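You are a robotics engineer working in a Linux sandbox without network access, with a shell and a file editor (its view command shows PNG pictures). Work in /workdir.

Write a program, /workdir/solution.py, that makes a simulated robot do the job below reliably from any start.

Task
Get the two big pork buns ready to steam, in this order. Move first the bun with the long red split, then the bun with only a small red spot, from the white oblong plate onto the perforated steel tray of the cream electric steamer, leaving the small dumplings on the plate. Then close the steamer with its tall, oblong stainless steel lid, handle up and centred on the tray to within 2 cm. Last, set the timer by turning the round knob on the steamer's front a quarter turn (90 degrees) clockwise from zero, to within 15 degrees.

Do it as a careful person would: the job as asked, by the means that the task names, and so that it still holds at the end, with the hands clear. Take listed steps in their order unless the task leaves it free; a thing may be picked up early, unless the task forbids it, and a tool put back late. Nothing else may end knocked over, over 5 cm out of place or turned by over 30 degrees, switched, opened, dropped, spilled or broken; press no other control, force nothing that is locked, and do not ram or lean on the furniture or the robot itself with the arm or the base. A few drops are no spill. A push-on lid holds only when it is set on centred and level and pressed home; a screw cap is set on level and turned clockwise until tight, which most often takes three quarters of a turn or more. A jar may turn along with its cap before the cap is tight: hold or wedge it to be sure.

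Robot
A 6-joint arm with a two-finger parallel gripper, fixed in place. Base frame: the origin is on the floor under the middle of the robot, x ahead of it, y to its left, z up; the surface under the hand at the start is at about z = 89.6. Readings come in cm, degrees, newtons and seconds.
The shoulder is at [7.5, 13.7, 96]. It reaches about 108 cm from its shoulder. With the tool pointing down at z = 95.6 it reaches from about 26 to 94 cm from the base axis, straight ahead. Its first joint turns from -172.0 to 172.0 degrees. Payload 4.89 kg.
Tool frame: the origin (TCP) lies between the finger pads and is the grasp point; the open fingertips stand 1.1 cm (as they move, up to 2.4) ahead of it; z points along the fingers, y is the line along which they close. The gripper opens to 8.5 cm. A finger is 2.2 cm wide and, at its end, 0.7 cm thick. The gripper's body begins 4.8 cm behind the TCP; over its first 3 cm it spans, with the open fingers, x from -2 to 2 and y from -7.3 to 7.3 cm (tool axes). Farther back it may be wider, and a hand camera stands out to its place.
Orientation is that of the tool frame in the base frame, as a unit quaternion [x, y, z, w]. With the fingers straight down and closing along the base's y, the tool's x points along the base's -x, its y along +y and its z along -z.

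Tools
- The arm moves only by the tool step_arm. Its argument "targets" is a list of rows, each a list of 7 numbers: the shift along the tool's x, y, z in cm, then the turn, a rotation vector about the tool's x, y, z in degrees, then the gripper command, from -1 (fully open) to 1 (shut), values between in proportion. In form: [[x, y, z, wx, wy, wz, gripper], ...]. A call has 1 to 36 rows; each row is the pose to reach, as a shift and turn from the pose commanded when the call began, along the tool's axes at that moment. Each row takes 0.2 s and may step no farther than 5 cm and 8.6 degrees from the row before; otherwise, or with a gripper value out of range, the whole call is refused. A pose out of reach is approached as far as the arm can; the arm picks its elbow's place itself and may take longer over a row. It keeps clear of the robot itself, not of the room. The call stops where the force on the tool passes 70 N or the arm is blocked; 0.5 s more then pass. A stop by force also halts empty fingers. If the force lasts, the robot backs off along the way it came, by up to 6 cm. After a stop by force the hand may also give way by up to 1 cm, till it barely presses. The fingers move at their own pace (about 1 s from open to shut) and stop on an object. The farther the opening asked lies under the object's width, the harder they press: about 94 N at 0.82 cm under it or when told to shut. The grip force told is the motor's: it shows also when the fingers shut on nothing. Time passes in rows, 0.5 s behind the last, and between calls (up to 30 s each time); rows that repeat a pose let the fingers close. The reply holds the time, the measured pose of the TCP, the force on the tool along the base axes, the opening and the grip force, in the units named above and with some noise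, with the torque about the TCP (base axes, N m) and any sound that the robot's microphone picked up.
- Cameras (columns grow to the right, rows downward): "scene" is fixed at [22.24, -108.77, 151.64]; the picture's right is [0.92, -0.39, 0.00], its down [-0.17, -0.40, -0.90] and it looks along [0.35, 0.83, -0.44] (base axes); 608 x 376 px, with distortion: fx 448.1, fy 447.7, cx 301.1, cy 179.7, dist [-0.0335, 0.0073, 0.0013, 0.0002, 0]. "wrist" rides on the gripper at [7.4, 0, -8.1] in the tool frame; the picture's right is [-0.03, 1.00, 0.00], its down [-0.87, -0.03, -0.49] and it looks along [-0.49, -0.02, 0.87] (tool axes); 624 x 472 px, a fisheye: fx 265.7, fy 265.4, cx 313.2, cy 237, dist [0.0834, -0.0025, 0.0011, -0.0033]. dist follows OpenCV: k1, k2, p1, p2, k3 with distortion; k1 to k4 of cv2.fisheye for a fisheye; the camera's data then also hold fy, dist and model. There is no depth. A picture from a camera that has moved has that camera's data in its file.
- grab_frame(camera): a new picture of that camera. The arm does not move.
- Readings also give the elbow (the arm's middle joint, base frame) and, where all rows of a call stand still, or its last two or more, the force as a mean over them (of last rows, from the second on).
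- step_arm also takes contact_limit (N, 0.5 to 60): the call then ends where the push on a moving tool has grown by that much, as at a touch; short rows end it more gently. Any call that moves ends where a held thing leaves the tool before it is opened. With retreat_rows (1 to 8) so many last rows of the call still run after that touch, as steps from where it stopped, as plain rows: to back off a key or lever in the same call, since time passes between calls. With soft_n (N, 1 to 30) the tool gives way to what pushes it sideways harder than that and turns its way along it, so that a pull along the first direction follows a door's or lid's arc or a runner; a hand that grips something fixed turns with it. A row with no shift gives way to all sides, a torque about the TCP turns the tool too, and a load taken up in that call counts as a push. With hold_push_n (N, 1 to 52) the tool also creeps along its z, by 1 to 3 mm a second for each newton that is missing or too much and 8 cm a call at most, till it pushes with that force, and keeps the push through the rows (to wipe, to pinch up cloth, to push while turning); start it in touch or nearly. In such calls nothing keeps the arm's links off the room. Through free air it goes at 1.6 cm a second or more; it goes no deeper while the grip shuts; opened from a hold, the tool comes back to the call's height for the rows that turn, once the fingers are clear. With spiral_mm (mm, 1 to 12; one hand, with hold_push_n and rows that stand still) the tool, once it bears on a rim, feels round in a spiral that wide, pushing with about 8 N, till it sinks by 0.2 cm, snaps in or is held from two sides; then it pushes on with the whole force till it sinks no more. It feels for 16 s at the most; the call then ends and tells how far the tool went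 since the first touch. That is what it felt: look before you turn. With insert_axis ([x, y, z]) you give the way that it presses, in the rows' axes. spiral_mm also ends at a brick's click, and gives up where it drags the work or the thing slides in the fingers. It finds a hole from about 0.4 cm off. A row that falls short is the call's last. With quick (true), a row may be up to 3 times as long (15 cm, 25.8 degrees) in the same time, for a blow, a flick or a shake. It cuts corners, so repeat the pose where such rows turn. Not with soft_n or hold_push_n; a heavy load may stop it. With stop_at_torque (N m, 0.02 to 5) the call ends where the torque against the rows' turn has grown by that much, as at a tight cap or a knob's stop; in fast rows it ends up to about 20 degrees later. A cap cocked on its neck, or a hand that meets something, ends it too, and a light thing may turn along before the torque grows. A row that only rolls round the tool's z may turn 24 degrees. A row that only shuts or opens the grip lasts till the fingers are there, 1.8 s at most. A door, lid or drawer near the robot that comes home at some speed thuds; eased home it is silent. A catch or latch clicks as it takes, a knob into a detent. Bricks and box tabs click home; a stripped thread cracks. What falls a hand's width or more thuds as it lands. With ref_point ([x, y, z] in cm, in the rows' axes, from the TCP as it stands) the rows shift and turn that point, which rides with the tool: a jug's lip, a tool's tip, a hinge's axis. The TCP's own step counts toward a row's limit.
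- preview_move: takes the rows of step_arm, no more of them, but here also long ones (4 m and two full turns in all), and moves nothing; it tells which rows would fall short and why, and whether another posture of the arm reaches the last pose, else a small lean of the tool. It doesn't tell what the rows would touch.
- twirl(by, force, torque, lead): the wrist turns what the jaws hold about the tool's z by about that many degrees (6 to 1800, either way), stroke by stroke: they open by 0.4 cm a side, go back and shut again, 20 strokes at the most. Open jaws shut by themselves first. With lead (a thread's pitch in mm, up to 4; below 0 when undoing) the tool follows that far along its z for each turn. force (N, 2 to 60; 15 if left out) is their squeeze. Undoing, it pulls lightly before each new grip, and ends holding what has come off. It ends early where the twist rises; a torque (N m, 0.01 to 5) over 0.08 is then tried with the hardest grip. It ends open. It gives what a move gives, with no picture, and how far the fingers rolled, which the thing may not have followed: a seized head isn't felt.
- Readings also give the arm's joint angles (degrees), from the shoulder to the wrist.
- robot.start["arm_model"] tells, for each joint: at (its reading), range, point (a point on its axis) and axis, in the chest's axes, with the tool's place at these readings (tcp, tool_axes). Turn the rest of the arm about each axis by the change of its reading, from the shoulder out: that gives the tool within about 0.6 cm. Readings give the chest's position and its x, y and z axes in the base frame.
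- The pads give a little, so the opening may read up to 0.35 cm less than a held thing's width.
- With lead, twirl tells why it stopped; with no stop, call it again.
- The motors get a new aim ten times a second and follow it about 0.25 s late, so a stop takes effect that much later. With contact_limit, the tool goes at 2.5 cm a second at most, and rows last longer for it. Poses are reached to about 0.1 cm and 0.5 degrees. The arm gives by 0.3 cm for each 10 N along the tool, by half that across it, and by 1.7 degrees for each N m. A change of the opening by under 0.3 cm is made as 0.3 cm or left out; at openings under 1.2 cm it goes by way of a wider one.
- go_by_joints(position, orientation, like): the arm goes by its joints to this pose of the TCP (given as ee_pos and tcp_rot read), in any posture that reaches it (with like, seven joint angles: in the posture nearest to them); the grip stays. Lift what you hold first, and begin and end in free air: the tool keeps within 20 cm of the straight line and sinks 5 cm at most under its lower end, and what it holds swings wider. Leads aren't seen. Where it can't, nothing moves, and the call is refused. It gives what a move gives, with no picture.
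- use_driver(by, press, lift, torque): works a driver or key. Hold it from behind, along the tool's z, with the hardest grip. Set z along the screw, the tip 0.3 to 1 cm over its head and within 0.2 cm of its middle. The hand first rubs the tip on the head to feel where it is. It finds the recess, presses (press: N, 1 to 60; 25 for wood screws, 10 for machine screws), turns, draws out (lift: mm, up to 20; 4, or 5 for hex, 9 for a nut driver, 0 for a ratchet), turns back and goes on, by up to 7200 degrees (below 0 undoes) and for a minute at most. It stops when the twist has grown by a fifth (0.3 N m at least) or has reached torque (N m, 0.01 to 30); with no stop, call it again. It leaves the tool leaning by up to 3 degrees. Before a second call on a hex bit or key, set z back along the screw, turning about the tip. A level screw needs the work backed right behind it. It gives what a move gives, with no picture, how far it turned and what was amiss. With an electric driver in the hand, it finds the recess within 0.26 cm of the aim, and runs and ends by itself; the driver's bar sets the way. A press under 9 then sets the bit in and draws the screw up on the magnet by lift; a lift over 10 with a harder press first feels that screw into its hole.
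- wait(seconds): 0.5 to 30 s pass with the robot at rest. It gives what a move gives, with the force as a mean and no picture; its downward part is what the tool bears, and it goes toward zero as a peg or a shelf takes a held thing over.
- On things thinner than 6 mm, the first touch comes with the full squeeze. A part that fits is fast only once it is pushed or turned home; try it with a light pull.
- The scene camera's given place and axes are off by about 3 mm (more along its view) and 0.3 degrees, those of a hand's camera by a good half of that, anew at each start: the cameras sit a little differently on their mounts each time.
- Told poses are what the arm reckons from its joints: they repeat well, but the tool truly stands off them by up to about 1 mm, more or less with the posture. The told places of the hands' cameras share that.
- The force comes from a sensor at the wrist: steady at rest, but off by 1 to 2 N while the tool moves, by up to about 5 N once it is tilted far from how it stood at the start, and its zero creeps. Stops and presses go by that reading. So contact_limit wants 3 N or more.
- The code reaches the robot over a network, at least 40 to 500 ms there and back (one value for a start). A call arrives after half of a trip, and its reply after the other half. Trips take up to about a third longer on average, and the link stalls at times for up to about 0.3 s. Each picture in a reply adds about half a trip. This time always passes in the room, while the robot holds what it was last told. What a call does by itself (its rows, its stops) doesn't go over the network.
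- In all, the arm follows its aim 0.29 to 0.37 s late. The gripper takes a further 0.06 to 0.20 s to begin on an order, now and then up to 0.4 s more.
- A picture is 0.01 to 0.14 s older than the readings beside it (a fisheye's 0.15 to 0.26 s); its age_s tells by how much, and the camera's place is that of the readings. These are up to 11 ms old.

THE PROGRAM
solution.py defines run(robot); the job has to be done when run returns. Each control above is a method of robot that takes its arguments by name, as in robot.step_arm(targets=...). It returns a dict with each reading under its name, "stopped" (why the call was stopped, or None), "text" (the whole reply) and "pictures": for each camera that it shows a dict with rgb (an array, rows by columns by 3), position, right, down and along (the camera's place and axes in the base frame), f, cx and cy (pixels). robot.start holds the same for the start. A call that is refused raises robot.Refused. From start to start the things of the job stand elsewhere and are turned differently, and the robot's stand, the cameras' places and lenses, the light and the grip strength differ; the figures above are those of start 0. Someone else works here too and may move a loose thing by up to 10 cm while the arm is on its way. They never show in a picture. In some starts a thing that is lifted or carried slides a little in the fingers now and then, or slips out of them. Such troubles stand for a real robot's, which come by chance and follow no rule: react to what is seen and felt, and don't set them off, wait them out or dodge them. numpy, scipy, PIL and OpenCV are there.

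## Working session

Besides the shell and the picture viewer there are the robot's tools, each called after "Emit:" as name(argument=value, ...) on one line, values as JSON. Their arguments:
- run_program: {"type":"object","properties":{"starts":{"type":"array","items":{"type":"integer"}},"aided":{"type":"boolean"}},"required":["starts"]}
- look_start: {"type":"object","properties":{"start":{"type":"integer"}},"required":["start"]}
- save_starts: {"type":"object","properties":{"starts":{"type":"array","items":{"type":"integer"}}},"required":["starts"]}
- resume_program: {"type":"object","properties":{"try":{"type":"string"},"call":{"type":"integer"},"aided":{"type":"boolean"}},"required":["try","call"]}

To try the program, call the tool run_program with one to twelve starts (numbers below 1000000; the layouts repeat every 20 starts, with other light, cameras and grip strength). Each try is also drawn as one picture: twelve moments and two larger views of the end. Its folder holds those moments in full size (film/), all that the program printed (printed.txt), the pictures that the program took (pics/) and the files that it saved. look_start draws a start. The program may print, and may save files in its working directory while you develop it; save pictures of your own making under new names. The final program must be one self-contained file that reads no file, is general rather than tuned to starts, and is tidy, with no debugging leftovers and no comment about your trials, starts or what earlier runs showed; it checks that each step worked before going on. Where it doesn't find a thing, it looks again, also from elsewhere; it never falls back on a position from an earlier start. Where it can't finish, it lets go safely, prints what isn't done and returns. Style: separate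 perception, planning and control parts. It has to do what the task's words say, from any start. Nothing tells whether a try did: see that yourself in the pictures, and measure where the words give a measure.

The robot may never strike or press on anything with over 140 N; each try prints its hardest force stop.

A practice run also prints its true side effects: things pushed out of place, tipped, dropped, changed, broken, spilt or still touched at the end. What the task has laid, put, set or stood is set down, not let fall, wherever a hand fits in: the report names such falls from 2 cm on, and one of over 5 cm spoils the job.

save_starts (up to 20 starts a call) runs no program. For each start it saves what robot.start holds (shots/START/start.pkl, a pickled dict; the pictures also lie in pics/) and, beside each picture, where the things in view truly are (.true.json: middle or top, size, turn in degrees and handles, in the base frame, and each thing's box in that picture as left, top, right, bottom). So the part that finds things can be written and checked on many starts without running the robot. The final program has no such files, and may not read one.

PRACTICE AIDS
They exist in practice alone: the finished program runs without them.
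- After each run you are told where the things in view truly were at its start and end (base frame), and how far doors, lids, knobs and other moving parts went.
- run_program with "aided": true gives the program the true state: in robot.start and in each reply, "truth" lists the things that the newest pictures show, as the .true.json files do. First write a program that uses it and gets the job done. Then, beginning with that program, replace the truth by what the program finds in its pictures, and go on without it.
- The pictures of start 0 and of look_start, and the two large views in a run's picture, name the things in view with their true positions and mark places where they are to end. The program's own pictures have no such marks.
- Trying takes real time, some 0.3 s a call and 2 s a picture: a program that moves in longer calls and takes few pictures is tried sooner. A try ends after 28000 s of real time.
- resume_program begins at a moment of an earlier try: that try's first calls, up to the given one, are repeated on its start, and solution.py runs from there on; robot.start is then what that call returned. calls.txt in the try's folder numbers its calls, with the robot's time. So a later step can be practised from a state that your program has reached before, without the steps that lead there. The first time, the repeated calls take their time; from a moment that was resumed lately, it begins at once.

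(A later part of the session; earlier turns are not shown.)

Emit:
run_program(starts=[20,21,24,26,27,28,29,32,34,35,36,38], aided=true)

```text
start 20: the program crashed; ended at 177 s after 105 calls; force stops 0; side effects: none; picture: runs/008_start20/film.png
truly, at the start (base frame, cm): split pork bun middle [69.5, -22.8, 91.8]; steaming tray top [84.1, 1.1, 102.3], turned 93.0 degrees; round pork bun middle [75.4, -22.6, 91.7]; stainless steel steamer lid middle [46.7, -57.7, 98.2], turned 13.0 degrees; steamer timer knob middle [68.0, 3.8, 96.9], turned to 0.0 degrees (shut 0.0, open 270.0)
truly, at the end (base frame, cm): stainless steel steamer lid middle [83.8, 1.2, 109.8], turned 93.0 degrees; steamer timer knob middle [67.9, 3.8, 96.8], turned to 0.0 degrees (shut 0.0, open 270.0); keep-warm button middle [69.0, -1.4, 95.0], slid to -0.0 (shut 0.0, open 0.2); start button middle [69.2, -4.9, 95.0], slid to -0.0 (shut 0.0, open 0.2); food steamer middle [83.9, 1.1, 95.8], turned -87.0 degrees; blue-striped tea towel middle [86.8, 1.8, 89.7], its own corners [[61.8, 14.5, 89.6], [62.0, 14.0, 89.8], [109.9, 17.4, 89.7], [109.8, 17.6, 89.6]], 51% lying open; top left unit drawer middle [59.7, -12.3, 76.6], slid to 0.0 (shut 0.0, open 47.5); left reheat button middle [82.5, -20.9, 94.7], slid to -0.0 (shut 0.0, open 0.2); left browning dial middle [82.0, -22.0, 100.3], turned to 48.0 degrees (shut 0.0, open 240.0); oblong dumpling plate middle [73.2, -27.3, 90.7], turned -84.0 degrees; shumai dumpling middle [72.4, -27.9, 91.3]; left frozen button middle [82.8, -24.1, 94.7], slid to -0.0 (shut 0.0, open 0.2); shumai dumpling middle [70.2, -30.1, 91.3]; shumai dumpling middle [76.3, -28.0, 91.1]; baking paper middle [73.1, -29.6, 90.2], its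 own corners [[67.0, -22.4, 90.3], [68.7, -37.8, 90.8], [79.1, -36.8, 90.6], [77.6, -21.3, 90.2]], 100% lying open; shumai dumpling middle [73.3, -31.2, 91.4]
truly, parts that move: steamer timer knob turns from 0 (shut) to 270 (open) degrees: 0 at the start, 0 to 0 on the way, 0 at the end; start button slides from 0 (shut) to 2 (open) mm: -0 at the start, -0 to -0 on the way, -0 at the end; keep-warm button slides from 0 (shut) to 2 (open) mm: -0 at the start, -0 to -0 on the way, -0 at the end; left browning dial turns from 0 (shut) to 240 (open) degrees: 48 at the start, 48 to 48 on the way, 48 at the end; left reheat button slides from 0 (shut) to 2 (open) mm: -0 at the start, -0 to -0 on the way, -0 at the end; left frozen button slides from 0 (shut) to 2 (open) mm: -0 at the start, -0 to -0 on the way, -0 at the end; left toaster lever slides from 0 (shut) to 64 (open) mm: -0 at the start, -0 to -0 on the way, -0 at the end; left stop button slides from 0 (shut) to 2 (open) mm: -0 at the start, -0 to -0 on the way, -0 at the end
Done: move the bun with the long split onto the tray
Done: move the bun with the small spot onto the tray
Done: close the steamer
Traceback (most recent call last):
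  File "solution.py", line 1189, in run
    try: _run(_Proxy(robot))
         ~~~~^^^^^^^^^^^^^^^
  File "solution.py", line 1126, in run
    steps[0][1]()
    ~~~~~~~~~~~^^
  File "solution.py", line 1122, in <lambda>
    ("set the timer", lambda: set_timer(kitchen))]
                              ~~~~~~~~~^^^^^^^^^
  File "solution.py", line 1109, in set_timer
    while abs(missing := TIMER_GOAL - timer_reading(kitchen)) > 7:
                                      ~~~~~~~~~~~~~^^^^^^^^^
  File "solution.py", line 1085, in timer_reading
    steamer = measure_panel([view], kitchen.steamer)
  File "solution.py", line 1154, in f
    _sup.clear(); r = g(*a, **k)
                      ~^^^^^^^^^
  File "solution.py", line 401, in measure_panel
    return best_fit(view, PANEL, [steamer], 0.7, spans=(1.2, 0.6, 0.3, 0.2, 0.2),
  File "solution.py", line 375, in best_fit
    fits = [fit_outline([view], outline, guess, **limits) for guess in guesses]
            ~~~~~~~~~~~^^^^^^^^^^^^^^^^^^^^^^^^^^^^^^^^^^
  File "solution.py", line 1150, in fit_outline
    r = _fit(*a, **k); _sup.append(r.support); return r
  File "solution.py", line 326, in fit_outline
    matches = [match_edges(view, outline, moved(x), span) for view in views]
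               ~~~~~~~~~~~^^^^^^^^^^^^^^^^^^^^^^^^^^^^^^^
  File "solution.py", line 274, in match_edges
    local = outline.seen_from(pose.local(view.place))
                                         ^^^^^^^^^^
AttributeError: 'list' object has no attribute 'place'

start 21: the program crashed; ended at 181 s after 104 calls; force stops 0; side effects: none; picture: runs/008_start21/film.png
truly, at the start (base frame, cm): split pork bun middle [70.7, -33.1, 92.0]; steaming tray top [86.8, -10.3, 102.4], turned 89.0 degrees; round pork bun middle [76.5, -33.3, 91.8]; stainless steel steamer lid middle [48.9, -46.6, 98.3], turned 2.0 degrees; steamer timer knob middle [71.0, -6.4, 97.0], turned to 0.0 degrees (shut 0.0, open 270.0)
truly, at the end (base frame, cm): stainless steel steamer lid middle [86.8, -10.3, 110.0], turned 89.0 degrees; steamer timer knob middle [71.0, -6.4, 97.0], turned to 0.0 degrees (shut 0.0, open 270.0); keep-warm button middle [71.7, -11.7, 95.2], slid to -0.0 (shut 0.0, open 0.2); start button middle [71.6, -15.2, 95.2], slid to -0.0 (shut 0.0, open 0.2); food steamer middle [86.7, -10.3, 95.9], turned -91.0 degrees; blue-striped tea towel middle [89.6, -9.7, 89.8], its own corners [[65.6, 4.7, 89.7], [65.7, 4.1, 89.9], [113.7, 4.1, 89.8], [113.6, 4.4, 89.7]], 51% lying open; left reheat button middle [83.7, -32.2, 94.8], slid to -0.0 (shut 0.0, open 0.2); left browning dial middle [83.2, -33.2, 100.4], turned to 48.0 degrees (shut 0.0, open 240.0); oblong dumpling plate middle [74.0, -37.9, 90.8], turned -88.0 degrees; shumai dumpling middle [73.2, -38.4, 91.4]; left frozen button middle [83.8, -35.4, 94.8], slid to -0.0 (shut 0.0, open 0.2); shumai dumpling middle [70.8, -40.5, 91.4]; shumai dumpling middle [77.1, -38.8, 91.3];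 baking paper middle [73.8, -40.2, 90.3], its own corners [[68.2, -32.5, 90.4], [68.8, -48.1, 90.8], [79.3, -47.8, 90.6], [78.8, -32.2, 90.3]], 100% lying open; shumai dumpling middle [73.9, -41.7, 91.5]; left stop button middle [84.0, -38.6, 94.8], slid to -0.0 (shut 0.0, open 0.2)
truly, parts that move: steamer timer knob turns from 0 (shut) to 270 (open) degrees: 0 at the start, 0 to 0 on the way, 0 at the end; keep-warm button slides from 0 (shut) to 2 (open) mm: -0 at the start, -0 to -0 on the way, -0 at the end; start button slides from 0 (shut) to 2 (open) mm: -0 at the start, -0 to -0 on the way, -0 at the end; left browning dial turns from 0 (shut) to 240 (open) degrees: 48 at the start, 48 to 48 on the way, 48 at the end; left reheat button slides from 0 (shut) to 2 (open) mm: -0 at the start, -0 to -0 on the way, -0 at the end; left toaster lever slides from 0 (shut) to 64 (open) mm: -0 at the start, -0 to -0 on the way, -0 at the end; left frozen button slides from 0 (shut) to 2 (open) mm: -0 at the start, -0 to -0 on the way, -0 at the end; left stop button slides from 0 (shut) to 2 (open) mm: -0 at the start, -0 to -0 on the way, -0 at the end
Done: move the bun with the long split onto the tray
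Done: move the bun with the small spot onto the tray
Done: close the steamer
Traceback (most recent call last):
  File "solution.py", line 1189, in run
    try: _run(_Proxy(robot))
         ~~~~^^^^^^^^^^^^^^^
  File "solution.py", line 1126, in run
    steps[0][1]()
    ~~~~~~~~~~~^^
  File "solution.py", line 1122, in <lambda>
    ("set the timer", lambda: set_timer(kitchen))]
                              ~~~~~~~~~^^^^^^^^^
  File "solution.py", line 1109, in set_timer
    while abs(missing := TIMER_GOAL - timer_reading(kitchen)) > 7:
                                      ~~~~~~~~~~~~~^^^^^^^^^
  File "solution.py", line 1085, in timer_reading
    steamer = measure_panel([view], kitchen.steamer)
  File "solution.py", line 1154, in f
    _sup.clear(); r = g(*a, **k)
                      ~^^^^^^^^^
  File "solution.py", line 401, in measure_panel
    return best_fit(view, PANEL, [steamer], 0.7, spans=(1.2, 0.6, 0.3, 0.2, 0.2),
  File "solution.py", line 375, in best_fit
    fits = [fit_outline([view], outline, guess, **limits) for guess in guesses]
            ~~~~~~~~~~~^^^^^^^^^^^^^^^^^^^^^^^^^^^^^^^^^^
  File "solution.py", line 1150, in fit_outline
    r = _fit(*a, **k); _sup.append(r.support); return r
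  File "solution.py", line 326, in fit_outline
    matches = [match_edges(view, outline, moved(x), span) for view in views]
               ~~~~~~~~~~~^^^^^^^^^^^^^^^^^^^^^^^^^^^^^^^
  File "solution.py", line 274, in match_edges
    local = outline.seen_from(pose.local(view.place))
                                         ^^^^^^^^^^
AttributeError: 'list' object has no attribute 'place'

start 24: the program crashed; ended at 197 s after 104 calls; force stops 0; side effects: none; picture: runs/008_start24/film.png
truly, at the start (base frame, cm): split pork bun middle [71.6, -27.8, 92.2]; steaming tray top [86.1, -3.9, 102.7], turned 93.0 degrees; round pork bun middle [77.4, -27.6, 92.1]; stainless steel steamer lid middle [46.9, -46.5, 98.5], turned -3.0 degrees; steamer timer knob middle [70.0, -1.2, 97.3], turned to 0.0 degrees (shut 0.0, open 270.0)
truly, at the end (base frame, cm): stainless steel steamer lid middle [86.1, -4.0, 110.2], turned 93.0 degrees; steamer timer knob middle [70.0, -1.1, 97.2], turned to 0.0 degrees (shut 0.0, open 270.0); keep-warm button middle [71.1, -6.3, 95.4], slid to -0.0 (shut 0.0, open 0.2); start button middle [71.3, -9.8, 95.4], slid to -0.0 (shut 0.0, open 0.2); food steamer middle [86.0, -3.9, 96.2], turned -87.0 degrees; blue-striped tea towel middle [88.8, -3.2, 90.1], its own corners [[63.9, 9.5, 90.0], [64.1, 9.0, 90.2], [112.0, 12.3, 90.1], [111.8, 12.5, 90.0]], 51% lying open; left reheat button middle [84.5, -25.9, 95.1], slid to -0.0 (shut 0.0, open 0.2); left browning dial middle [84.1, -27.0, 100.7], turned to 48.0 degrees (shut 0.0, open 240.0); oblong dumpling plate middle [75.2, -32.3, 91.0], turned -84.0 degrees; shumai dumpling middle [74.4, -32.9, 91.7]; left frozen button middle [84.9, -29.1, 95.1],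 slid to -0.0 (shut 0.0, open 0.2); shumai dumpling middle [72.2, -35.1, 91.7]; shumai dumpling middle [78.3, -33.0, 91.5]; baking paper middle [75.1, -34.6, 90.6], its own corners [[69.1, -27.4, 90.8], [70.7, -42.8, 91.2], [81.2, -41.8, 90.9], [79.6, -26.3, 90.6]], 100% lying open; shumai dumpling middle [75.4, -36.2, 91.8]; left stop button middle [85.2, -32.3, 95.1], slid to -0.0 (shut 0.0, open 0.2)
truly, parts that move: steamer timer knob turns from 0 (shut) to 270 (open) degrees: 0 at the start, 0 to 0 on the way, 0 at the end; left browning dial turns from 0 (shut) to 240 (open) degrees: 48 at the start, 48 to 48 on the way, 48 at the end; left reheat button slides from 0 (shut) to 2 (open) mm: -0 at the start, -0 to -0 on the way, -0 at the end; keep-warm button slides from 0 (shut) to 2 (open) mm: -0 at the start, -0 to -0 on the way, -0 at the end; start button slides from 0 (shut) to 2 (open) mm: -0 at the start, -0 to -0 on the way, -0 at the end; left toaster lever slides from 0 (shut) to 64 (open) mm: -0 at the start, -0 to -0 on the way, -0 at the end; left frozen button slides from 0 (shut) to 2 (open) mm: -0 at the start, -0 to -0 on the way, -0 at the end; left stop button slides from 0 (shut) to 2 (open) mm: -0 at the start, -0 to -0 on the way, -0 at the end
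Done: move the bun with the long split onto the tray
Done: move the bun with the small spot onto the tray
Done: close the steamer
Traceback (most recent call last):
  File "solution.py", line 1189, in run
    try: _run(_Proxy(robot))
         ~~~~^^^^^^^^^^^^^^^
  File "solution.py", line 1126, in run
    steps[0][1]()
    ~~~~~~~~~~~^^
  File "solution.py", line 1122, in <lambda>
    ("set the timer", lambda: set_timer(kitchen))]
                              ~~~~~~~~~^^^^^^^^^
  File "solution.py", line 1109, in set_timer
    while abs(missing := TIMER_GOAL - timer_reading(kitchen)) > 7:
                                      ~~~~~~~~~~~~~^^^^^^^^^
  File "solution.py", line 1085, in timer_reading
    steamer = measure_panel([view], kitchen.steamer)
  File "solution.py", line 1154, in f
    _sup.clear(); r = g(*a, **k)
                      ~^^^^^^^^^
  File "solution.py", line 401, in measure_panel
    return best_fit(view, PANEL, [steamer], 0.7, spans=(1.2, 0.6, 0.3, 0.2, 0.2),
  File "solution.py", line 375, in best_fit
    fits = [fit_outline([view], outline, guess, **limits) for guess in guesses]
            ~~~~~~~~~~~^^^^^^^^^^^^^^^^^^^^^^^^^^^^^^^^^^
  File "solution.py", line 1150, in fit_outline
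    r = _fit(*a, **k); _sup.append(r.support); return r
  File "solution.py", line 326, in fit_outline
    matches = [match_edges(view, outline, moved(x), span) for view in views]
               ~~~~~~~~~~~^^^^^^^^^^^^^^^^^^^^^^^^^^^^^^^
  File "solution.py", line 274, in match_edges
    local = outline.seen_from(pose.local(view.place))
                                         ^^^^^^^^^^
AttributeError: 'list' object has no attribute 'place'

start 26: the program crashed; ended at 204 s after 120 calls; force stops 0; side effects: none; picture: runs/008_start26/film.png
truly, at the start (base frame, cm): split pork bun middle [68.8, -21.4, 93.1]; steaming tray top [82.4, 3.1, 103.5], turned 95.0 degrees; round pork bun middle [74.6, -20.9, 92.9]; stainless steel steamer lid middle [46.7, -58.4, 99.4], turned -5.0 degrees; steamer timer knob middle [66.2, 5.2, 98.1], turned to 0.0 degrees (shut 0.0, open 270.0)
truly, at the end (base frame, cm): stainless steel steamer lid middle [82.5, 3.0, 111.0], turned 95.0 degrees; steamer timer knob middle [66.1, 5.2, 98.0], turned to 0.0 degrees (shut 0.0, open 270.0); keep-warm button middle [67.4, 0.1, 96.2], slid to -0.0 (shut 0.0, open 0.2); start button middle [67.7, -3.4, 96.2], slid to -0.0 (shut 0.0, open 0.2); food steamer middle [82.2, 3.0, 97.0], turned -85.0 degrees; blue-striped tea towel middle [85.0, 3.9, 90.9], its own corners [[59.6, 15.7, 90.8], [60.0, 15.2, 91.0], [107.5, 20.2, 90.9], [107.4, 20.4, 90.8]], 51% lying open; top left unit drawer middle [58.6, -11.3, 77.8], slid to 0.0 (shut 0.0, open 47.5); left reheat button middle [81.6, -19.0, 96.0], slid to -0.0 (shut 0.0, open 0.2); left browning dial middle [81.2, -20.1, 101.6], turned to 48.0 degrees (shut 0.0, open 240.0); oblong dumpling plate middle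 [72.6, -25.8, 91.9], turned -82.0 degrees; shumai dumpling middle [71.8, -26.3, 92.5]; left frozen button middle [82.1, -22.2, 96.0], slid to -0.0 (shut 0.0, open 0.2); shumai dumpling middle [75.6, -26.3, 92.4]; shumai dumpling middle [69.7, -28.7, 92.5]; baking paper middle [72.6, -28.0, 91.4], its own corners [[66.3, -21.1, 91.6], [68.4, -36.5, 91.7], [78.9, -35.0, 91.4], [76.7, -19.6, 91.4]], 100% lying open; shumai dumpling middle [72.9, -29.6, 92.6]
truly, parts that move: steamer timer knob turns from 0 (shut) to 270 (open) degrees: 0 at the start, 0 to 0 on the way, 0 at the end; start button slides from 0 (shut) to 2 (open) mm: -0 at the start, -0 to -0 on the way, -0 at the end; keep-warm button slides from 0 (shut) to 2 (open) mm: -0 at the start, -0 to -0 on the way, -0 at the end; left browning dial turns from 0 (shut) to 240 (open) degrees: 48 at the start, 48 to 48 on the way, 48 at the end; left reheat button slides from 0 (shut) to 2 (open) mm: -0 at the start, -0 to -0 on the way, -0 at the end; left frozen button slides from 0 (shut) to 2 (open) mm: -0 at the start, -0 to -0 on the way, -0 at the end; left toaster lever slides from 0 (shut) to 64 (open) mm: -0 at the start, -0 to -0 on the way, -0 at the end; left stop button slides from 0 (shut) to 2 (open) mm: -0 at the start, -0 to -0 on the way, -0 at the end
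Done: move the bun with the long split onto the tray
Done: move the bun with the small spot onto the tray
Done: close the steamer
Traceback (most recent call last):
  File "solution.py", line 1189, in run
    try: _run(_Proxy(robot))
         ~~~~^^^^^^^^^^^^^^^
  File "solution.py", line 1126, in run
    steps[0][1]()
    ~~~~~~~~~~~^^
  File "solution.py", line 1122, in <lambda>
    ("set the timer", lambda: set_timer(kitchen))]
                              ~~~~~~~~~^^^^^^^^^
  File "solution.py", line 1109, in set_timer
    while abs(missing := TIMER_GOAL - timer_reading(kitchen)) > 7:
                                      ~~~~~~~~~~~~~^^^^^^^^^
  File "solution.py", line 1085, in timer_reading
    steamer = measure_panel([view], kitchen.steamer)
  File "solution.py", line 1154, in f
    _sup.clear(); r = g(*a, **k)
                      ~^^^^^^^^^
  File "solution.py", line 401, in measure_panel
    return best_fit(view, PANEL, [steamer], 0.7, spans=(1.2, 0.6, 0.3, 0.2, 0.2),
  File "solution.py", line 375, in best_fit
    fits = [fit_outline([view], outline, guess, **limits) for guess in guesses]
            ~~~~~~~~~~~^^^^^^^^^^^^^^^^^^^^^^^^^^^^^^^^^^
  File "solution.py", line 1150, in fit_outline
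    r = _fit(*a, **k); _sup.append(r.support); return r
  File "solution.py", line 326, in fit_outline
    matches = [match_edges(view, outline, moved(x), span) for view in views]
               ~~~~~~~~~~~^^^^^^^^^^^^^^^^^^^^^^^^^^^^^^^
  File "solution.py", line 274, in match_edges
    local = outline.seen_from(pose.local(view.place))
                                         ^^^^^^^^^^
AttributeError: 'list' object has no attribute 'place'

start 27: the program crashed; ended at 215 s after 104 calls; force stops 0; side effects: none; picture: runs/008_start27/film.png
truly, at the start (base frame, cm): split pork bun middle [66.0, -32.1, 91.8]; steaming tray top [83.6, -10.4, 102.2], turned 85.0 degrees; round pork bun middle [71.8, -32.6, 91.7]; stainless steel steamer lid middle [42.6, -51.9, 98.1], turned 0.0 degrees; steamer timer knob middle [68.1, -5.5, 96.8], turned to 0.0 degrees (shut 0.0, open 270.0)
truly, at the end (base frame, cm): stainless steel steamer lid middle [83.8, -10.3, 109.8], turned 85.0 degrees; steamer timer knob middle [68.0, -5.3, 96.8], turned to 0.0 degrees (shut 0.0, open 270.0); keep-warm button middle [68.4, -10.6, 95.0], slid to -0.0 (shut 0.0, open 0.2); start button middle [68.1, -14.1, 95.0], slid to -0.0 (shut 0.0, open 0.2); food steamer middle [83.5, -10.3, 95.8], turned -95.0 degrees; blue-striped tea towel middle [86.4, -10.0, 89.6], its own corners [[63.5, 6.0, 89.6], [63.6, 5.4, 89.8], [111.5, 2.2, 89.7], [111.4, 2.4, 89.6]], 51% lying open; top left unit drawer middle [57.7, -20.3, 76.5], slid to 0.0 (shut 0.0, open 47.5); left reheat button middle [79.0, -32.0, 94.7], slid to -0.0 (shut 0.0, open 0.2); left browning dial middle [78.4, -33.0, 100.3], turned to 48.0 degrees (shut 0.0, open 240.0); oblong dumpling plate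 middle [68.9, -37.0, 90.6], turned -92.0 degrees; shumai dumpling middle [68.1, -37.5, 91.3]; left frozen button middle [79.0, -35.2, 94.7], slid to -0.0 (shut 0.0, open 0.2); shumai dumpling middle [71.9, -38.2, 91.1]; shumai dumpling middle [65.6, -39.4, 91.2]; baking paper middle [68.5, -39.3, 90.2], its own corners [[63.5, -31.3, 90.3], [63.1, -46.8, 90.9], [73.5, -47.2, 90.4], [74.1, -31.7, 90.2]], 100% lying open; shumai dumpling middle [68.6, -40.9, 91.3]
truly, parts that move: steamer timer knob turns from 0 (shut) to 270 (open) degrees: 0 at the start, 0 to 0 on the way, 0 at the end; keep-warm button slides from 0 (shut) to 2 (open) mm: -0 at the start, -0 to -0 on the way, -0 at the end; start button slides from 0 (shut) to 2 (open) mm: -0 at the start, -0 to -0 on the way, -0 at the end; left browning dial turns from 0 (shut) to 240 (open) degrees: 48 at the start, 48 to 48 on the way, 48 at the end; left reheat button slides from 0 (shut) to 2 (open) mm: -0 at the start, -0 to -0 on the way, -0 at the end; left toaster lever slides from 0 (shut) to 64 (open) mm: -0 at the start, -0 to -0 on the way, -0 at the end; left frozen button slides from 0 (shut) to 2 (open) mm: -0 at the start, -0 to -0 on the way, -0 at the end; left stop button slides from 0 (shut) to 2 (open) mm: -0 at the start, -0 to -0 on the way, -0 at the end
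Done: move the bun with the long split onto the tray
Done: move the bun with the small spot onto the tray
Done: close the steamer
Traceback (most recent call last):
  File "solution.py", line 1189, in run
    try: _run(_Proxy(robot))
         ~~~~^^^^^^^^^^^^^^^
  File "solution.py", line 1126, in run
    steps[0][1]()
    ~~~~~~~~~~~^^
  File "solution.py", line 1122, in <lambda>
    ("set the timer", lambda: set_timer(kitchen))]
                              ~~~~~~~~~^^^^^^^^^
  File "solution.py", line 1109, in set_timer
    while abs(missing := TIMER_GOAL - timer_reading(kitchen)) > 7:
                                      ~~~~~~~~~~~~~^^^^^^^^^
  File "solution.py", line 1085, in timer_reading
    steamer = measure_panel([view], kitchen.steamer)
  File "solution.py", line 1154, in f
    _sup.clear(); r = g(*a, **k)
                      ~^^^^^^^^^
  File "solution.py", line 401, in measure_panel
    return best_fit(view, PANEL, [steamer], 0.7, spans=(1.2, 0.6, 0.3, 0.2, 0.2),
  File "solution.py", line 375, in best_fit
    fits = [fit_outline([view], outline, guess, **limits) for guess in guesses]
            ~~~~~~~~~~~^^^^^^^^^^^^^^^^^^^^^^^^^^^^^^^^^^
  File "solution.py", line 1150, in fit_outline
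    r = _fit(*a, **k); _sup.append(r.support); return r
  File "solution.py", line 326, in fit_outline
    matches = [match_edges(view, outline, moved(x), span) for view in views]
               ~~~~~~~~~~~^^^^^^^^^^^^^^^^^^^^^^^^^^^^^^^
  File "solution.py", line 274, in match_edges
    local = outline.seen_from(pose.local(view.place))
                                         ^^^^^^^^^^
AttributeError: 'list' object has no attribute 'place'

start 28: the program ran to its end; ended at 265 s after 145 calls; force stops 0; side effects: none; picture: runs/008_start28/film.png
truly, at the start (base frame, cm): split pork bun middle [70.7, -26.7, 92.8]; steaming tray top [84.2, -2.2, 103.3], turned 96.0 degrees; round pork bun middle [76.5, -26.2, 92.7]; stainless steel steamer lid middle [51.7, -47.1, 99.2], turned 5.0 degrees; steamer timer knob middle [68.0, -0.1, 97.9], turned to 0.0 degrees (shut 0.0, open 270.0)
truly, at the end (base frame, cm): split pork bun middle [104.6, -1.3, 92.6]; stainless steel steamer lid middle [80.6, -2.3, 111.7], turned 95.0 degrees; steamer timer knob middle [67.7, 0.0, 97.9], turned to 0.0 degrees (shut 0.0, open 270.0); right browning dial middle [85.7, -41.5, 101.4], turned to 48.0 degrees (shut 0.0, open 240.0); left browning dial middle [83.1, -25.3, 101.4], turned to 48.0 degrees (shut 0.0, open 240.0); shumai dumpling middle [72.1, -38.1, 92.3]; shumai dumpling middle [71.6, -34.0, 92.3]; shumai dumpling middle [74.8, -34.9, 92.4]; shumai dumpling middle [74.9, -38.6, 92.2]; shumai dumpling middle [73.8, -31.6, 92.3]; dutch oven lid middle [82.8, -62.6, 106.3], turned -46.0 degrees; shumai dumpling middle [78.2, -38.1, 92.3]; baking paper middle [74.5, -33.4, 91.2], its own corners [[68.2, -26.4, 91.3], [70.6, -41.7, 92.0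], [80.8, -40.4, 91.4], [78.7, -24.9, 91.2]], 100% lying open; right stop button middle [85.4, -36.1, 95.8], slid to -0.0 (shut 0.0, open 0.2); shumai dumpling middle [78.8, -35.0, 92.3]; left stop button middle [84.5, -30.6, 95.8], slid to -0.0 (shut 0.0, open 0.2)
truly, parts that move: steamer timer knob turns from 0 (shut) to 270 (open) degrees: 0 at the start, 0 to 0 on the way, 0 at the end; keep-warm button slides from 0 (shut) to 2 (open) mm: -0 at the start, -0 to -0 on the way, -0 at the end; start button slides from 0 (shut) to 2 (open) mm: -0 at the start, -0 to -0 on the way, -0 at the end; left browning dial turns from 0 (shut) to 240 (open) degrees: 48 at the start, 48 to 48 on the way, 48 at the end; left reheat button slides from 0 (shut) to 2 (open) mm: -0 at the start, -0 to -0 on the way, -0 at the end; left frozen button slides from 0 (shut) to 2 (open) mm: -0 at the start, -0 to -0 on the way, -0 at the end; left toaster lever slides from 0 (shut) to 64 (open) mm: -0 at the start, -0 to -0 on the way, -0 at the end; left stop button slides from 0 (shut) to 2 (open) mm: -0 at the start, -0 to -0 on the way, -0 at the end
Done: move the bun with the long split onto the tray
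Done: move the bun with the small spot onto the tray
Stopped: the lid was not found standing handle up. Not done: close the steamer; set the timer.

start 29: the program crashed; ended at 180 s after 106 calls; force stops 0; side effects: none; picture: runs/008_start29/film.png
truly, at the start (base frame, cm): split pork bun middle [67.6, -23.8, 92.0]; steaming tray top [82.5, -0.1, 102.4], turned 92.0 degrees; round pork bun middle [73.4, -23.6, 91.9]; stainless steel steamer lid middle [44.8, -61.2, 98.3], turned 2.0 degrees; steamer timer knob middle [66.5, 2.9, 97.0], turned to 0.0 degrees (shut 0.0, open 270.0); start button middle [67.6, -5.8, 95.2], slid to -0.0 (shut 0.0, open 0.2); keep-warm button middle [67.5, -2.3, 95.2], slid to -0.0 (shut 0.0, open 0.2); steaming tray middle [82.5, -0.1, 102.5], turned 92.0 degrees
truly, at the end (base frame, cm): stainless steel steamer lid middle [82.3, -0.3, 110.0], turned 92.0 degrees; steamer timer knob middle [66.4, 2.9, 97.0], turned to 0.0 degrees (shut 0.0, open 270.0); keep-warm button middle [67.4, -2.3, 95.2], slid to -0.0 (shut 0.0, open 0.2); start button middle [67.6, -5.8, 95.2], slid to -0.0 (shut 0.0, open 0.2); food steamer middle [82.4, -0.1, 96.0], turned -88.0 degrees; blue-striped tea towel middle [85.2, 0.6, 89.8], its own corners [[60.5, 13.7, 89.8], [60.7, 13.1, 90.0], [108.7, 15.7, 89.9], [108.5, 15.9, 89.8]], 51% lying open; top left unit drawer middle [58.0, -13.1, 76.7], slid to 0.0 (shut 0.0, open 47.5); left reheat button middle [80.6, -22.1, 94.9], slid to -0.0 (shut 0.0, open 0.2); left browning dial middle [80.1, -23.1, 100.5], turned to 48.0 degrees (shut 0.0, open 240.0); oblong dumpling plate middle [71.1, -28.3, 90.8], turned -85.0 degrees; shumai dumpling middle [70.4, -28.9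, 91.5]; left frozen button middle [80.9, -25.3, 94.9], slid to -0.0 (shut 0.0, open 0.2); shumai dumpling middle [74.2, -29.1, 91.3]; shumai dumpling middle [68.1, -31.1, 91.5]; baking paper middle [71.0, -30.6, 90.4], its own corners [[65.0, -23.3, 90.6], [66.5, -38.7, 90.8], [77.0, -37.9, 90.6], [75.6, -22.4, 90.4]], 100% lying open; shumai dumpling middle [71.3, -32.2, 91.5]
truly, parts that move: steamer timer knob turns from 0 (shut) to 270 (open) degrees: 0 at the start, 0 to 0 on the way, 0 at the end; start button slides from 0 (shut) to 2 (open) mm: -0 at the start, -0 to -0 on the way, -0 at the end; keep-warm button slides from 0 (shut) to 2 (open) mm: -0 at the start, -0 to -0 on the way, -0 at the end; left browning dial turns from 0 (shut) to 240 (open) degrees: 48 at the start, 48 to 48 on the way, 48 at the end; left reheat button slides from 0 (shut) to 2 (open) mm: -0 at the start, -0 to -0 on the way, -0 at the end; left frozen button slides from 0 (shut) to 2 (open) mm: -0 at the start, -0 to -0 on the way, -0 at the end; left toaster lever slides from 0 (shut) to 64 (open) mm: -0 at the start, -0 to -0 on the way, -0 at the end; left stop button slides from 0 (shut) to 2 (open) mm: -0 at the start, -0 to -0 on the way, -0 at the end
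Done: move the bun with the long split onto the tray
Done: move the bun with the small spot onto the tray
Done: close the steamer
Traceback (most recent call last):
  File "solution.py", line 1189, in run
    try: _run(_Proxy(robot))
         ~~~~^^^^^^^^^^^^^^^
  File "solution.py", line 1126, in run
    steps[0][1]()
    ~~~~~~~~~~~^^
  File "solution.py", line 1122, in <lambda>
    ("set the timer", lambda: set_timer(kitchen))]
                              ~~~~~~~~~^^^^^^^^^
  File "solution.py", line 1109, in set_timer
    while abs(missing := TIMER_GOAL - timer_reading(kitchen)) > 7:
                                      ~~~~~~~~~~~~~^^^^^^^^^
  File "solution.py", line 1085, in timer_reading
    steamer = measure_panel([view], kitchen.steamer)
  File "solution.py", line 1154, in f
    _sup.clear(); r = g(*a, **k)
                      ~^^^^^^^^^
  File "solution.py", line 401, in measure_panel
    return best_fit(view, PANEL, [steamer], 0.7, spans=(1.2, 0.6, 0.3, 0.2, 0.2),
  File "solution.py", line 375, in best_fit
    fits = [fit_outline([view], outline, guess, **limits) for guess in guesses]
            ~~~~~~~~~~~^^^^^^^^^^^^^^^^^^^^^^^^^^^^^^^^^^
  File "solution.py", line 1150, in fit_outline
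    r = _fit(*a, **k); _sup.append(r.support); return r
  File "solution.py", line 326, in fit_outline
    matches = [match_edges(view, outline, moved(x), span) for view in views]
               ~~~~~~~~~~~^^^^^^^^^^^^^^^^^^^^^^^^^^^^^^^
  File "solution.py", line 274, in match_edges
    local = outline.seen_from(pose.local(view.place))
                                         ^^^^^^^^^^
AttributeError: 'list' object has no attribute 'place'

start 32: the program crashed; ended at 188 s after 106 calls; force stops 0; side effects: none; picture: runs/008_start32/film.png
truly, at the start (base frame, cm): split pork bun middle [67.5, -27.8, 92.1]; steaming tray top [83.6, -4.9, 102.6], turned 89.0 degrees; round pork bun middle [73.4, -27.9, 92.0]; stainless steel steamer lid middle [43.3, -41.0, 98.4], turned 2.0 degrees; steamer timer knob middle [67.8, -1.1, 97.2], turned to 0.0 degrees (shut 0.0, open 270.0)
truly, at the end (base frame, cm): stainless steel steamer lid middle [83.4, -5.0, 110.1], turned 89.0 degrees; steamer timer knob middle [67.8, -1.0, 97.1], turned to 0.0 degrees (shut 0.0, open 270.0); keep-warm button middle [68.5, -6.2, 95.3], slid to -0.0 (shut 0.0, open 0.2); start button middle [68.5, -9.7, 95.3], slid to -0.0 (shut 0.0, open 0.2); food steamer middle [83.6, -4.8, 96.1], turned -91.0 degrees; blue-striped tea towel middle [86.4, -4.3, 89.9], its own corners [[62.4, 10.0, 89.9], [62.6, 9.4, 90.1], [110.5, 9.6, 90.0], [110.4, 9.9, 89.9]], 51% lying open; top left unit drawer middle [58.5, -16.6, 76.8], slid to 0.0 (shut 0.0, open 47.5); left reheat button middle [80.6, -26.8, 95.0], slid to -0.0 (shut 0.0, open 0.2); left browning dial middle [80.0, -27.8, 100.6], turned to 48.0 degrees (shut 0.0, open 240.0); oblong dumpling plate middle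 [70.9, -32.5, 90.9], turned -88.0 degrees; shumai dumpling middle [70.1, -33.0, 91.6]; left frozen button middle [80.7, -29.9, 95.0], slid to -0.0 (shut 0.0, open 0.2); shumai dumpling middle [67.7, -35.1, 91.5]; shumai dumpling middle [73.9, -33.4, 91.4]; baking paper middle [70.6, -34.8, 90.5], its own corners [[65.0, -27.2, 90.6], [65.6, -42.8, 90.8], [76.1, -42.4, 90.6], [75.6, -26.8, 90.5]], 100% lying open; shumai dumpling middle [70.8, -36.4, 91.6]
truly, parts that move: steamer timer knob turns from 0 (shut) to 270 (open) degrees: 0 at the start, 0 to 0 on the way, 0 at the end; left browning dial turns from 0 (shut) to 240 (open) degrees: 48 at the start, 48 to 48 on the way, 48 at the end; left reheat button slides from 0 (shut) to 2 (open) mm: -0 at the start, -0 to -0 on the way, -0 at the end; left frozen button slides from 0 (shut) to 2 (open) mm: -0 at the start, -0 to -0 on the way, -0 at the end; keep-warm button slides from 0 (shut) to 2 (open) mm: -0 at the start, -0 to -0 on the way, -0 at the end; start button slides from 0 (shut) to 2 (open) mm: -0 at the start, -0 to -0 on the way, -0 at the end; left toaster lever slides from 0 (shut) to 64 (open) mm: -0 at the start, -0 to -0 on the way, -0 at the end; left stop button slides from 0 (shut) to 2 (open) mm: -0 at the start, -0 to -0 on the way, -0 at the end
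Done: move the bun with the long split onto the tray
Done: move the bun with the small spot onto the tray
Done: close the steamer
Traceback (most recent call last):
  File "solution.py", line 1189, in run
    try: _run(_Proxy(robot))
         ~~~~^^^^^^^^^^^^^^^
  File "solution.py", line 1126, in run
    steps[0][1]()
    ~~~~~~~~~~~^^
  File "solution.py", line 1122, in <lambda>
    ("set the timer", lambda: set_timer(kitchen))]
                              ~~~~~~~~~^^^^^^^^^
  File "solution.py", line 1109, in set_timer
    while abs(missing := TIMER_GOAL - timer_reading(kitchen)) > 7:
                                      ~~~~~~~~~~~~~^^^^^^^^^
  File "solution.py", line 1085, in timer_reading
    steamer = measure_panel([view], kitchen.steamer)
  File "solution.py", line 1154, in f
    _sup.clear(); r = g(*a, **k)
                      ~^^^^^^^^^
  File "solution.py", line 401, in measure_panel
    return best_fit(view, PANEL, [steamer], 0.7, spans=(1.2, 0.6, 0.3, 0.2, 0.2),
  File "solution.py", line 375, in best_fit
    fits = [fit_outline([view], outline, guess, **limits) for guess in guesses]
            ~~~~~~~~~~~^^^^^^^^^^^^^^^^^^^^^^^^^^^^^^^^^^
  File "solution.py", line 1150, in fit_outline
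    r = _fit(*a, **k); _sup.append(r.support); return r
  File "solution.py", line 326, in fit_outline
    matches = [match_edges(view, outline, moved(x), span) for view in views]
               ~~~~~~~~~~~^^^^^^^^^^^^^^^^^^^^^^^^^^^^^^^
  File "solution.py", line 274, in match_edges
    local = outline.seen_from(pose.local(view.place))
                                         ^^^^^^^^^^
AttributeError: 'list' object has no attribute 'place'

start 34: the program crashed; ended at 181 s after 105 calls; force stops 0; side effects: none; picture: runs/008_start34/film.png
truly, at the start (base frame, cm): split pork bun middle [69.1, -39.0, 91.6]; steaming tray top [87.6, -18.1, 102.1], turned 83.0 degrees; round pork bun middle [74.8, -39.8, 91.5]; stainless steel steamer lid middle [41.7, -64.9, 98.0], turned -6.0 degrees; steamer timer knob middle [72.3, -12.5, 96.7], turned to 0.0 degrees (shut 0.0, open 270.0); keep-warm button middle [72.4, -17.8, 94.9], slid to -0.0 (shut 0.0, open 0.2); start button middle [72.0, -21.3, 94.9], slid to -0.0 (shut 0.0, open 0.2)
truly, at the end (base frame, cm): stainless steel steamer lid middle [87.6, -18.0, 109.7], turned 83.0 degrees; steamer timer knob middle [72.2, -12.5, 96.7], turned to 0.0 degrees (shut 0.0, open 270.0); keep-warm button middle [72.4, -17.8, 94.9], slid to -0.0 (shut 0.0, open 0.2); start button middle [71.9, -21.3, 94.9], slid to -0.0 (shut 0.0, open 0.2); food steamer middle [87.5, -18.1, 95.6], turned -97.0 degrees; blue-striped tea towel middle [90.4, -17.8, 89.5], its own corners [[68.1, -0.9, 89.4], [68.2, -1.5, 89.6], [116.0, -6.7, 89.5], [115.8, -6.4, 89.4]], 51% lying open; top left unit drawer middle [61.3, -26.9, 76.4], slid to 0.0 (shut 0.0, open 47.5); left reheat button middle [82.1, -39.5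, 94.6], slid to -0.0 (shut 0.0, open 0.2); left browning dial middle [81.5, -40.4, 100.2], turned to 48.0 degrees (shut 0.0, open 240.0); oblong dumpling plate middle [71.8, -44.1, 90.4], turned -94.0 degrees; shumai dumpling middle [71.0, -44.7, 91.1]; left frozen button middle [81.9, -42.7, 94.6], slid to -0.0 (shut 0.0, open 0.2); shumai dumpling middle [68.4, -46.5, 91.1]; shumai dumpling middle [74.8, -45.6, 90.9]; baking paper middle [71.3, -46.5, 90.0], its own corners [[66.8, -38.2, 90.1], [65.4, -53.7, 90.7], [75.9, -54.7, 90.4], [77.3, -39.2, 90.0]], 100% lying open; shumai dumpling middle [71.3, -48.1, 91.2]
truly, parts that move: steamer timer knob turns from 0 (shut) to 270 (open) degrees: 0 at the start, 0 to 0 on the way, 0 at the end; keep-warm button slides from 0 (shut) to 2 (open) mm: -0 at the start, -0 to -0 on the way, -0 at the end; start button slides from 0 (shut) to 2 (open) mm: -0 at the start, -0 to -0 on the way, -0 at the end; left browning dial turns from 0 (shut) to 240 (open) degrees: 48 at the start, 48 to 48 on the way, 48 at the end; left reheat button slides from 0 (shut) to 2 (open) mm: -0 at the start, -0 to -0 on the way, -0 at the end; left toaster lever slides from 0 (shut) to 64 (open) mm: -0 at the start, -0 to -0 on the way, -0 at the end; left frozen button slides from 0 (shut) to 2 (open) mm: -0 at the start, -0 to -0 on the way, -0 at the end; left stop button slides from 0 (shut) to 2 (open) mm: -0 at the start, -0 to -0 on the way, -0 at the end
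Done: move the bun with the long split onto the tray
Done: move the bun with the small spot onto the tray
Done: close the steamer
Traceback (most recent call last):
  File "solution.py", line 1189, in run
    try: _run(_Proxy(robot))
         ~~~~^^^^^^^^^^^^^^^
  File "solution.py", line 1126, in run
    steps[0][1]()
    ~~~~~~~~~~~^^
  File "solution.py", line 1122, in <lambda>
    ("set the timer", lambda: set_timer(kitchen))]
                              ~~~~~~~~~^^^^^^^^^
  File "solution.py", line 1109, in set_timer
    while abs(missing := TIMER_GOAL - timer_reading(kitchen)) > 7:
                                      ~~~~~~~~~~~~~^^^^^^^^^
  File "solution.py", line 1085, in timer_reading
    steamer = measure_panel([view], kitchen.steamer)
  File "solution.py", line 1154, in f
    _sup.clear(); r = g(*a, **k)
                      ~^^^^^^^^^
  File "solution.py", line 401, in measure_panel
    return best_fit(view, PANEL, [steamer], 0.7, spans=(1.2, 0.6, 0.3, 0.2, 0.2),
  File "solution.py", line 375, in best_fit
    fits = [fit_outline([view], outline, guess, **limits) for guess in guesses]
            ~~~~~~~~~~~^^^^^^^^^^^^^^^^^^^^^^^^^^^^^^^^^^
  File "solution.py", line 1150, in fit_outline
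    r = _fit(*a, **k); _sup.append(r.support); return r
  File "solution.py", line 326, in fit_outline
    matches = [match_edges(view, outline, moved(x), span) for view in views]
               ~~~~~~~~~~~^^^^^^^^^^^^^^^^^^^^^^^^^^^^^^^
  File "solution.py", line 274, in match_edges
    local = outline.seen_from(pose.local(view.place))
                                         ^^^^^^^^^^
AttributeError: 'list' object has no attribute 'place'

start 35: the program crashed; ended at 215 s after 105 calls; force stops 0; side effects: none; picture: runs/008_start35/film.png
truly, at the start (base frame, cm): split pork bun middle [69.1, -21.3, 92.1]; steaming tray top [84.1, 2.3, 102.5], turned 92.0 degrees; round pork bun middle [75.0, -21.2, 91.9]; stainless steel steamer lid middle [43.4, -29.1, 98.4], turned -6.0 degrees; steamer timer knob middle [68.0, 5.3, 97.1], turned to 0.0 degrees (shut 0.0, open 270.0); start button middle [69.2, -3.4, 95.3], slid to -0.0 (shut 0.0, open 0.2); keep-warm button middle [69.0, 0.1, 95.3], slid to -0.0 (shut 0.0, open 0.2); steaming tray middle [84.1, 2.3, 102.6], turned 92.0 degrees; left browning dial middle [81.6, -20.7, 100.6], turned to 48.0 degrees (shut 0.0, open 240.0)
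truly, at the end (base frame, cm): stainless steel steamer lid middle [84.1, 2.3, 110.1], turned 92.0 degrees; steamer timer knob middle [68.0, 5.4, 97.0], turned to 0.0 degrees (shut 0.0, open 270.0); keep-warm button middle [69.0, 0.1, 95.2], slid to -0.0 (shut 0.0, open 0.2); start button middle [69.1, -3.4, 95.2], slid to -0.0 (shut 0.0, open 0.2); food steamer middle [83.9, 2.3, 96.0], turned -88.0 degrees; steaming tray middle [84.0, 2.3, 102.5], turned 92.0 degrees; blue-striped tea towel middle [86.8, 3.0, 89.9], its own corners [[62.1, 16.1, 89.9], [62.3, 15.6, 90.1], [110.2, 18.1, 90.0], [110.1, 18.4, 89.9]], 51% lying open; left reheat button middle [82.1, -19.7, 95.0], slid to -0.0 (shut 0.0, open 0.2); left browning dial middle [81.6, -20.7, 100.6], turned to 48.0 degrees (shut 0.0, open 240.0); oblong dumpling plate middle [72.7, -25.9, 90.9], turned -85.0 degrees; shumai dumpling middle [71.9, -26.5, 91.5]; left frozen button middle [82.4, -22.9, 95.0], slid to -0.0 (shut 0.0, open 0.2); shumai dumpling middle [69.7, -28.7, 91.5]; shumai dumpling middle [75.9, -26.7, 91.4]; baking paper middle [72.6, -28.2, 90.4], its own corners [[66.7, -20.8, 90.5], [68.0, -36.3, 91.0], [78.5, -35.5, 90.8], [77.3, -20.0, 90.4]], 100% lying open; shumai dumpling middle [72.8, -29.8, 91.6]
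truly, parts that move: steamer timer knob turns from 0 (shut) to 270 (open) degrees: 0 at the start, 0 to 0 on the way, 0 at the end; start button slides from 0 (shut) to 2 (open) mm: -0 at the start, -0 to -0 on the way, -0 at the end; keep-warm button slides from 0 (shut) to 2 (open) mm: -0 at the start, -0 to -0 on the way, -0 at the end; left browning dial turns from 0 (shut) to 240 (open) degrees: 48 at the start, 48 to 48 on the way, 48 at the end; left reheat button slides from 0 (shut) to 2 (open) mm: -0 at the start, -0 to -0 on the way, -0 at the end; left frozen button slides from 0 (shut) to 2 (open) mm: -0 at the start, -0 to -0 on the way, -0 at the end; left toaster lever slides from 0 (shut) to 64 (open) mm: -0 at the start, -0 to -0 on the way, -0 at the end; left stop button slides from 0 (shut) to 2 (open) mm: -0 at the start, -0 to -0 on the way, -0 at the end
Done: move the bun with the long split onto the tray
Done: move the bun with the small spot onto the tray
Done: close the steamer
Traceback (most recent call last):
  File "solution.py", line 1189, in run
    try: _run(_Proxy(robot))
         ~~~~^^^^^^^^^^^^^^^
  File "solution.py", line 1126, in run
    steps[0][1]()
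    ~~~~~~~~~~~^^
  File "solution.py", line 1122, in <lambda>
    ("set the timer", lambda: set_timer(kitchen))]
                              ~~~~~~~~~^^^^^^^^^
  File "solution.py", line 1109, in set_timer
    while abs(missing := TIMER_GOAL - timer_reading(kitchen)) > 7:
                                      ~~~~~~~~~~~~~^^^^^^^^^
  File "solution.py", line 1085, in timer_reading
    steamer = measure_panel([view], kitchen.steamer)
  File "solution.py", line 1154, in f
    _sup.clear(); r = g(*a, **k)
                      ~^^^^^^^^^
  File "solution.py", line 401, in measure_panel
    return best_fit(view, PANEL, [steamer], 0.7, spans=(1.2, 0.6, 0.3, 0.2, 0.2),
  File "solution.py", line 375, in best_fit
    fits = [fit_outline([view], outline, guess, **limits) for guess in guesses]
            ~~~~~~~~~~~^^^^^^^^^^^^^^^^^^^^^^^^^^^^^^^^^^
  File "solution.py", line 1150, in fit_outline
    r = _fit(*a, **k); _sup.append(r.support); return r
  File "solution.py", line 326, in fit_outline
    matches = [match_edges(view, outline, moved(x), span) for view in views]
               ~~~~~~~~~~~^^^^^^^^^^^^^^^^^^^^^^^^^^^^^^^
  File "solution.py", line 274, in match_edges
    local = outline.seen_from(pose.local(view.place))
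                                         ^^^^^^^^^^
AttributeError: 'list' object has no attribute 'place'

start 36: the program crashed; ended at 189 s after 105 calls; force stops 0; side effects: none; picture: runs/008_start36/film.png
truly, at the start (base frame, cm): split pork bun middle [72.0, -36.5, 92.8]; steaming tray top [88.7, -14.1, 103.2], turned 88.0 degrees; round pork bun middle [77.8, -36.8, 92.7]; stainless steel steamer lid middle [48.6, -64.6, 99.1], turned 0.0 degrees; steamer timer knob middle [73.0, -9.8, 97.8], turned to 0.0 degrees (shut 0.0, open 270.0)
truly, at the end (base frame, cm): stainless steel steamer lid middle [88.9, -14.2, 110.8], turned 88.0 degrees; steamer timer knob middle [72.9, -9.8, 97.8], turned to 0.0 degrees (shut 0.0, open 270.0); keep-warm button middle [73.5, -15.0, 96.0], slid to -0.0 (shut 0.0, open 0.2); start button middle [73.3, -18.5, 96.0], slid to -0.0 (shut 0.0, open 0.2); food steamer middle [88.6, -14.1, 96.8], turned -93.0 degrees; blue-striped tea towel middle [91.5, -13.6, 90.6], its own corners [[67.9, 1.5, 90.6], [68.2, 0.8, 90.8], [116.1, -0.4, 90.7], [115.9, -0.2, 90.6]], 51% lying open; top left unit drawer middle [63.2, -25.0, 77.5], slid to 0.0 (shut 0.0, open 47.5); left reheat button middle [85.0, -35.8, 95.7], slid to -0.0 (shut 0.0, open 0.2); left browning dial middle [84.4, -36.9, 101.3], turned to 48.0 degrees (shut 0.0, open 240.0); oblong dumpling plate middle [75.1, -41.3, 91.6], turned -90.0 degrees; shumai dumpling middle [74.3, -41.8, 92.3]; left frozen button middle [85.0, -39.0, 95.7], slid to -0.0 (shut 0.0, open 0.2); shumai dumpling middle [78.1, -42.3, 92.1]; shumai dumpling middle [71.9, -43.8, 92.3]; baking paper middle [74.8, -43.6, 91.2], its own corners [[69.5, -35.8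, 91.4], [69.6, -51.2, 91.6], [80.1, -51.4, 91.4], [80.1, -35.8, 91.2]], 100% lying open; shumai dumpling middle [74.9, -45.2, 92.4]
truly, parts that move: steamer timer knob turns from 0 (shut) to 270 (open) degrees: 0 at the start, 0 to 0 on the way, 0 at the end; keep-warm button slides from 0 (shut) to 2 (open) mm: -0 at the start, -0 to -0 on the way, -0 at the end; start button slides from 0 (shut) to 2 (open) mm: -0 at the start, -0 to -0 on the way, -0 at the end; left browning dial turns from 0 (shut) to 240 (open) degrees: 48 at the start, 48 to 48 on the way, 48 at the end; left reheat button slides from 0 (shut) to 2 (open) mm: -0 at the start, -0 to -0 on the way, -0 at the end; left toaster lever slides from 0 (shut) to 64 (open) mm: -0 at the start, -0 to -0 on the way, -0 at the end; left frozen button slides from 0 (shut) to 2 (open) mm: -0 at the start, -0 to -0 on the way, -0 at the end; left stop button slides from 0 (shut) to 2 (open) mm: -0 at the start, -0 to -0 on the way, -0 at the end
Done: move the bun with the long split onto the tray
Done: move the bun with the small spot onto the tray
Done: close the steamer
Traceback (most recent call last):
  File "solution.py", line 1189, in run
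    try: _run(_Proxy(robot))
         ~~~~^^^^^^^^^^^^^^^
  File "solution.py", line 1126, in run
    steps[0][1]()
    ~~~~~~~~~~~^^
  File "solution.py", line 1122, in <lambda>
    ("set the timer", lambda: set_timer(kitchen))]
                              ~~~~~~~~~^^^^^^^^^
  File "solution.py", line 1109, in set_timer
    while abs(missing := TIMER_GOAL - timer_reading(kitchen)) > 7:
                                      ~~~~~~~~~~~~~^^^^^^^^^
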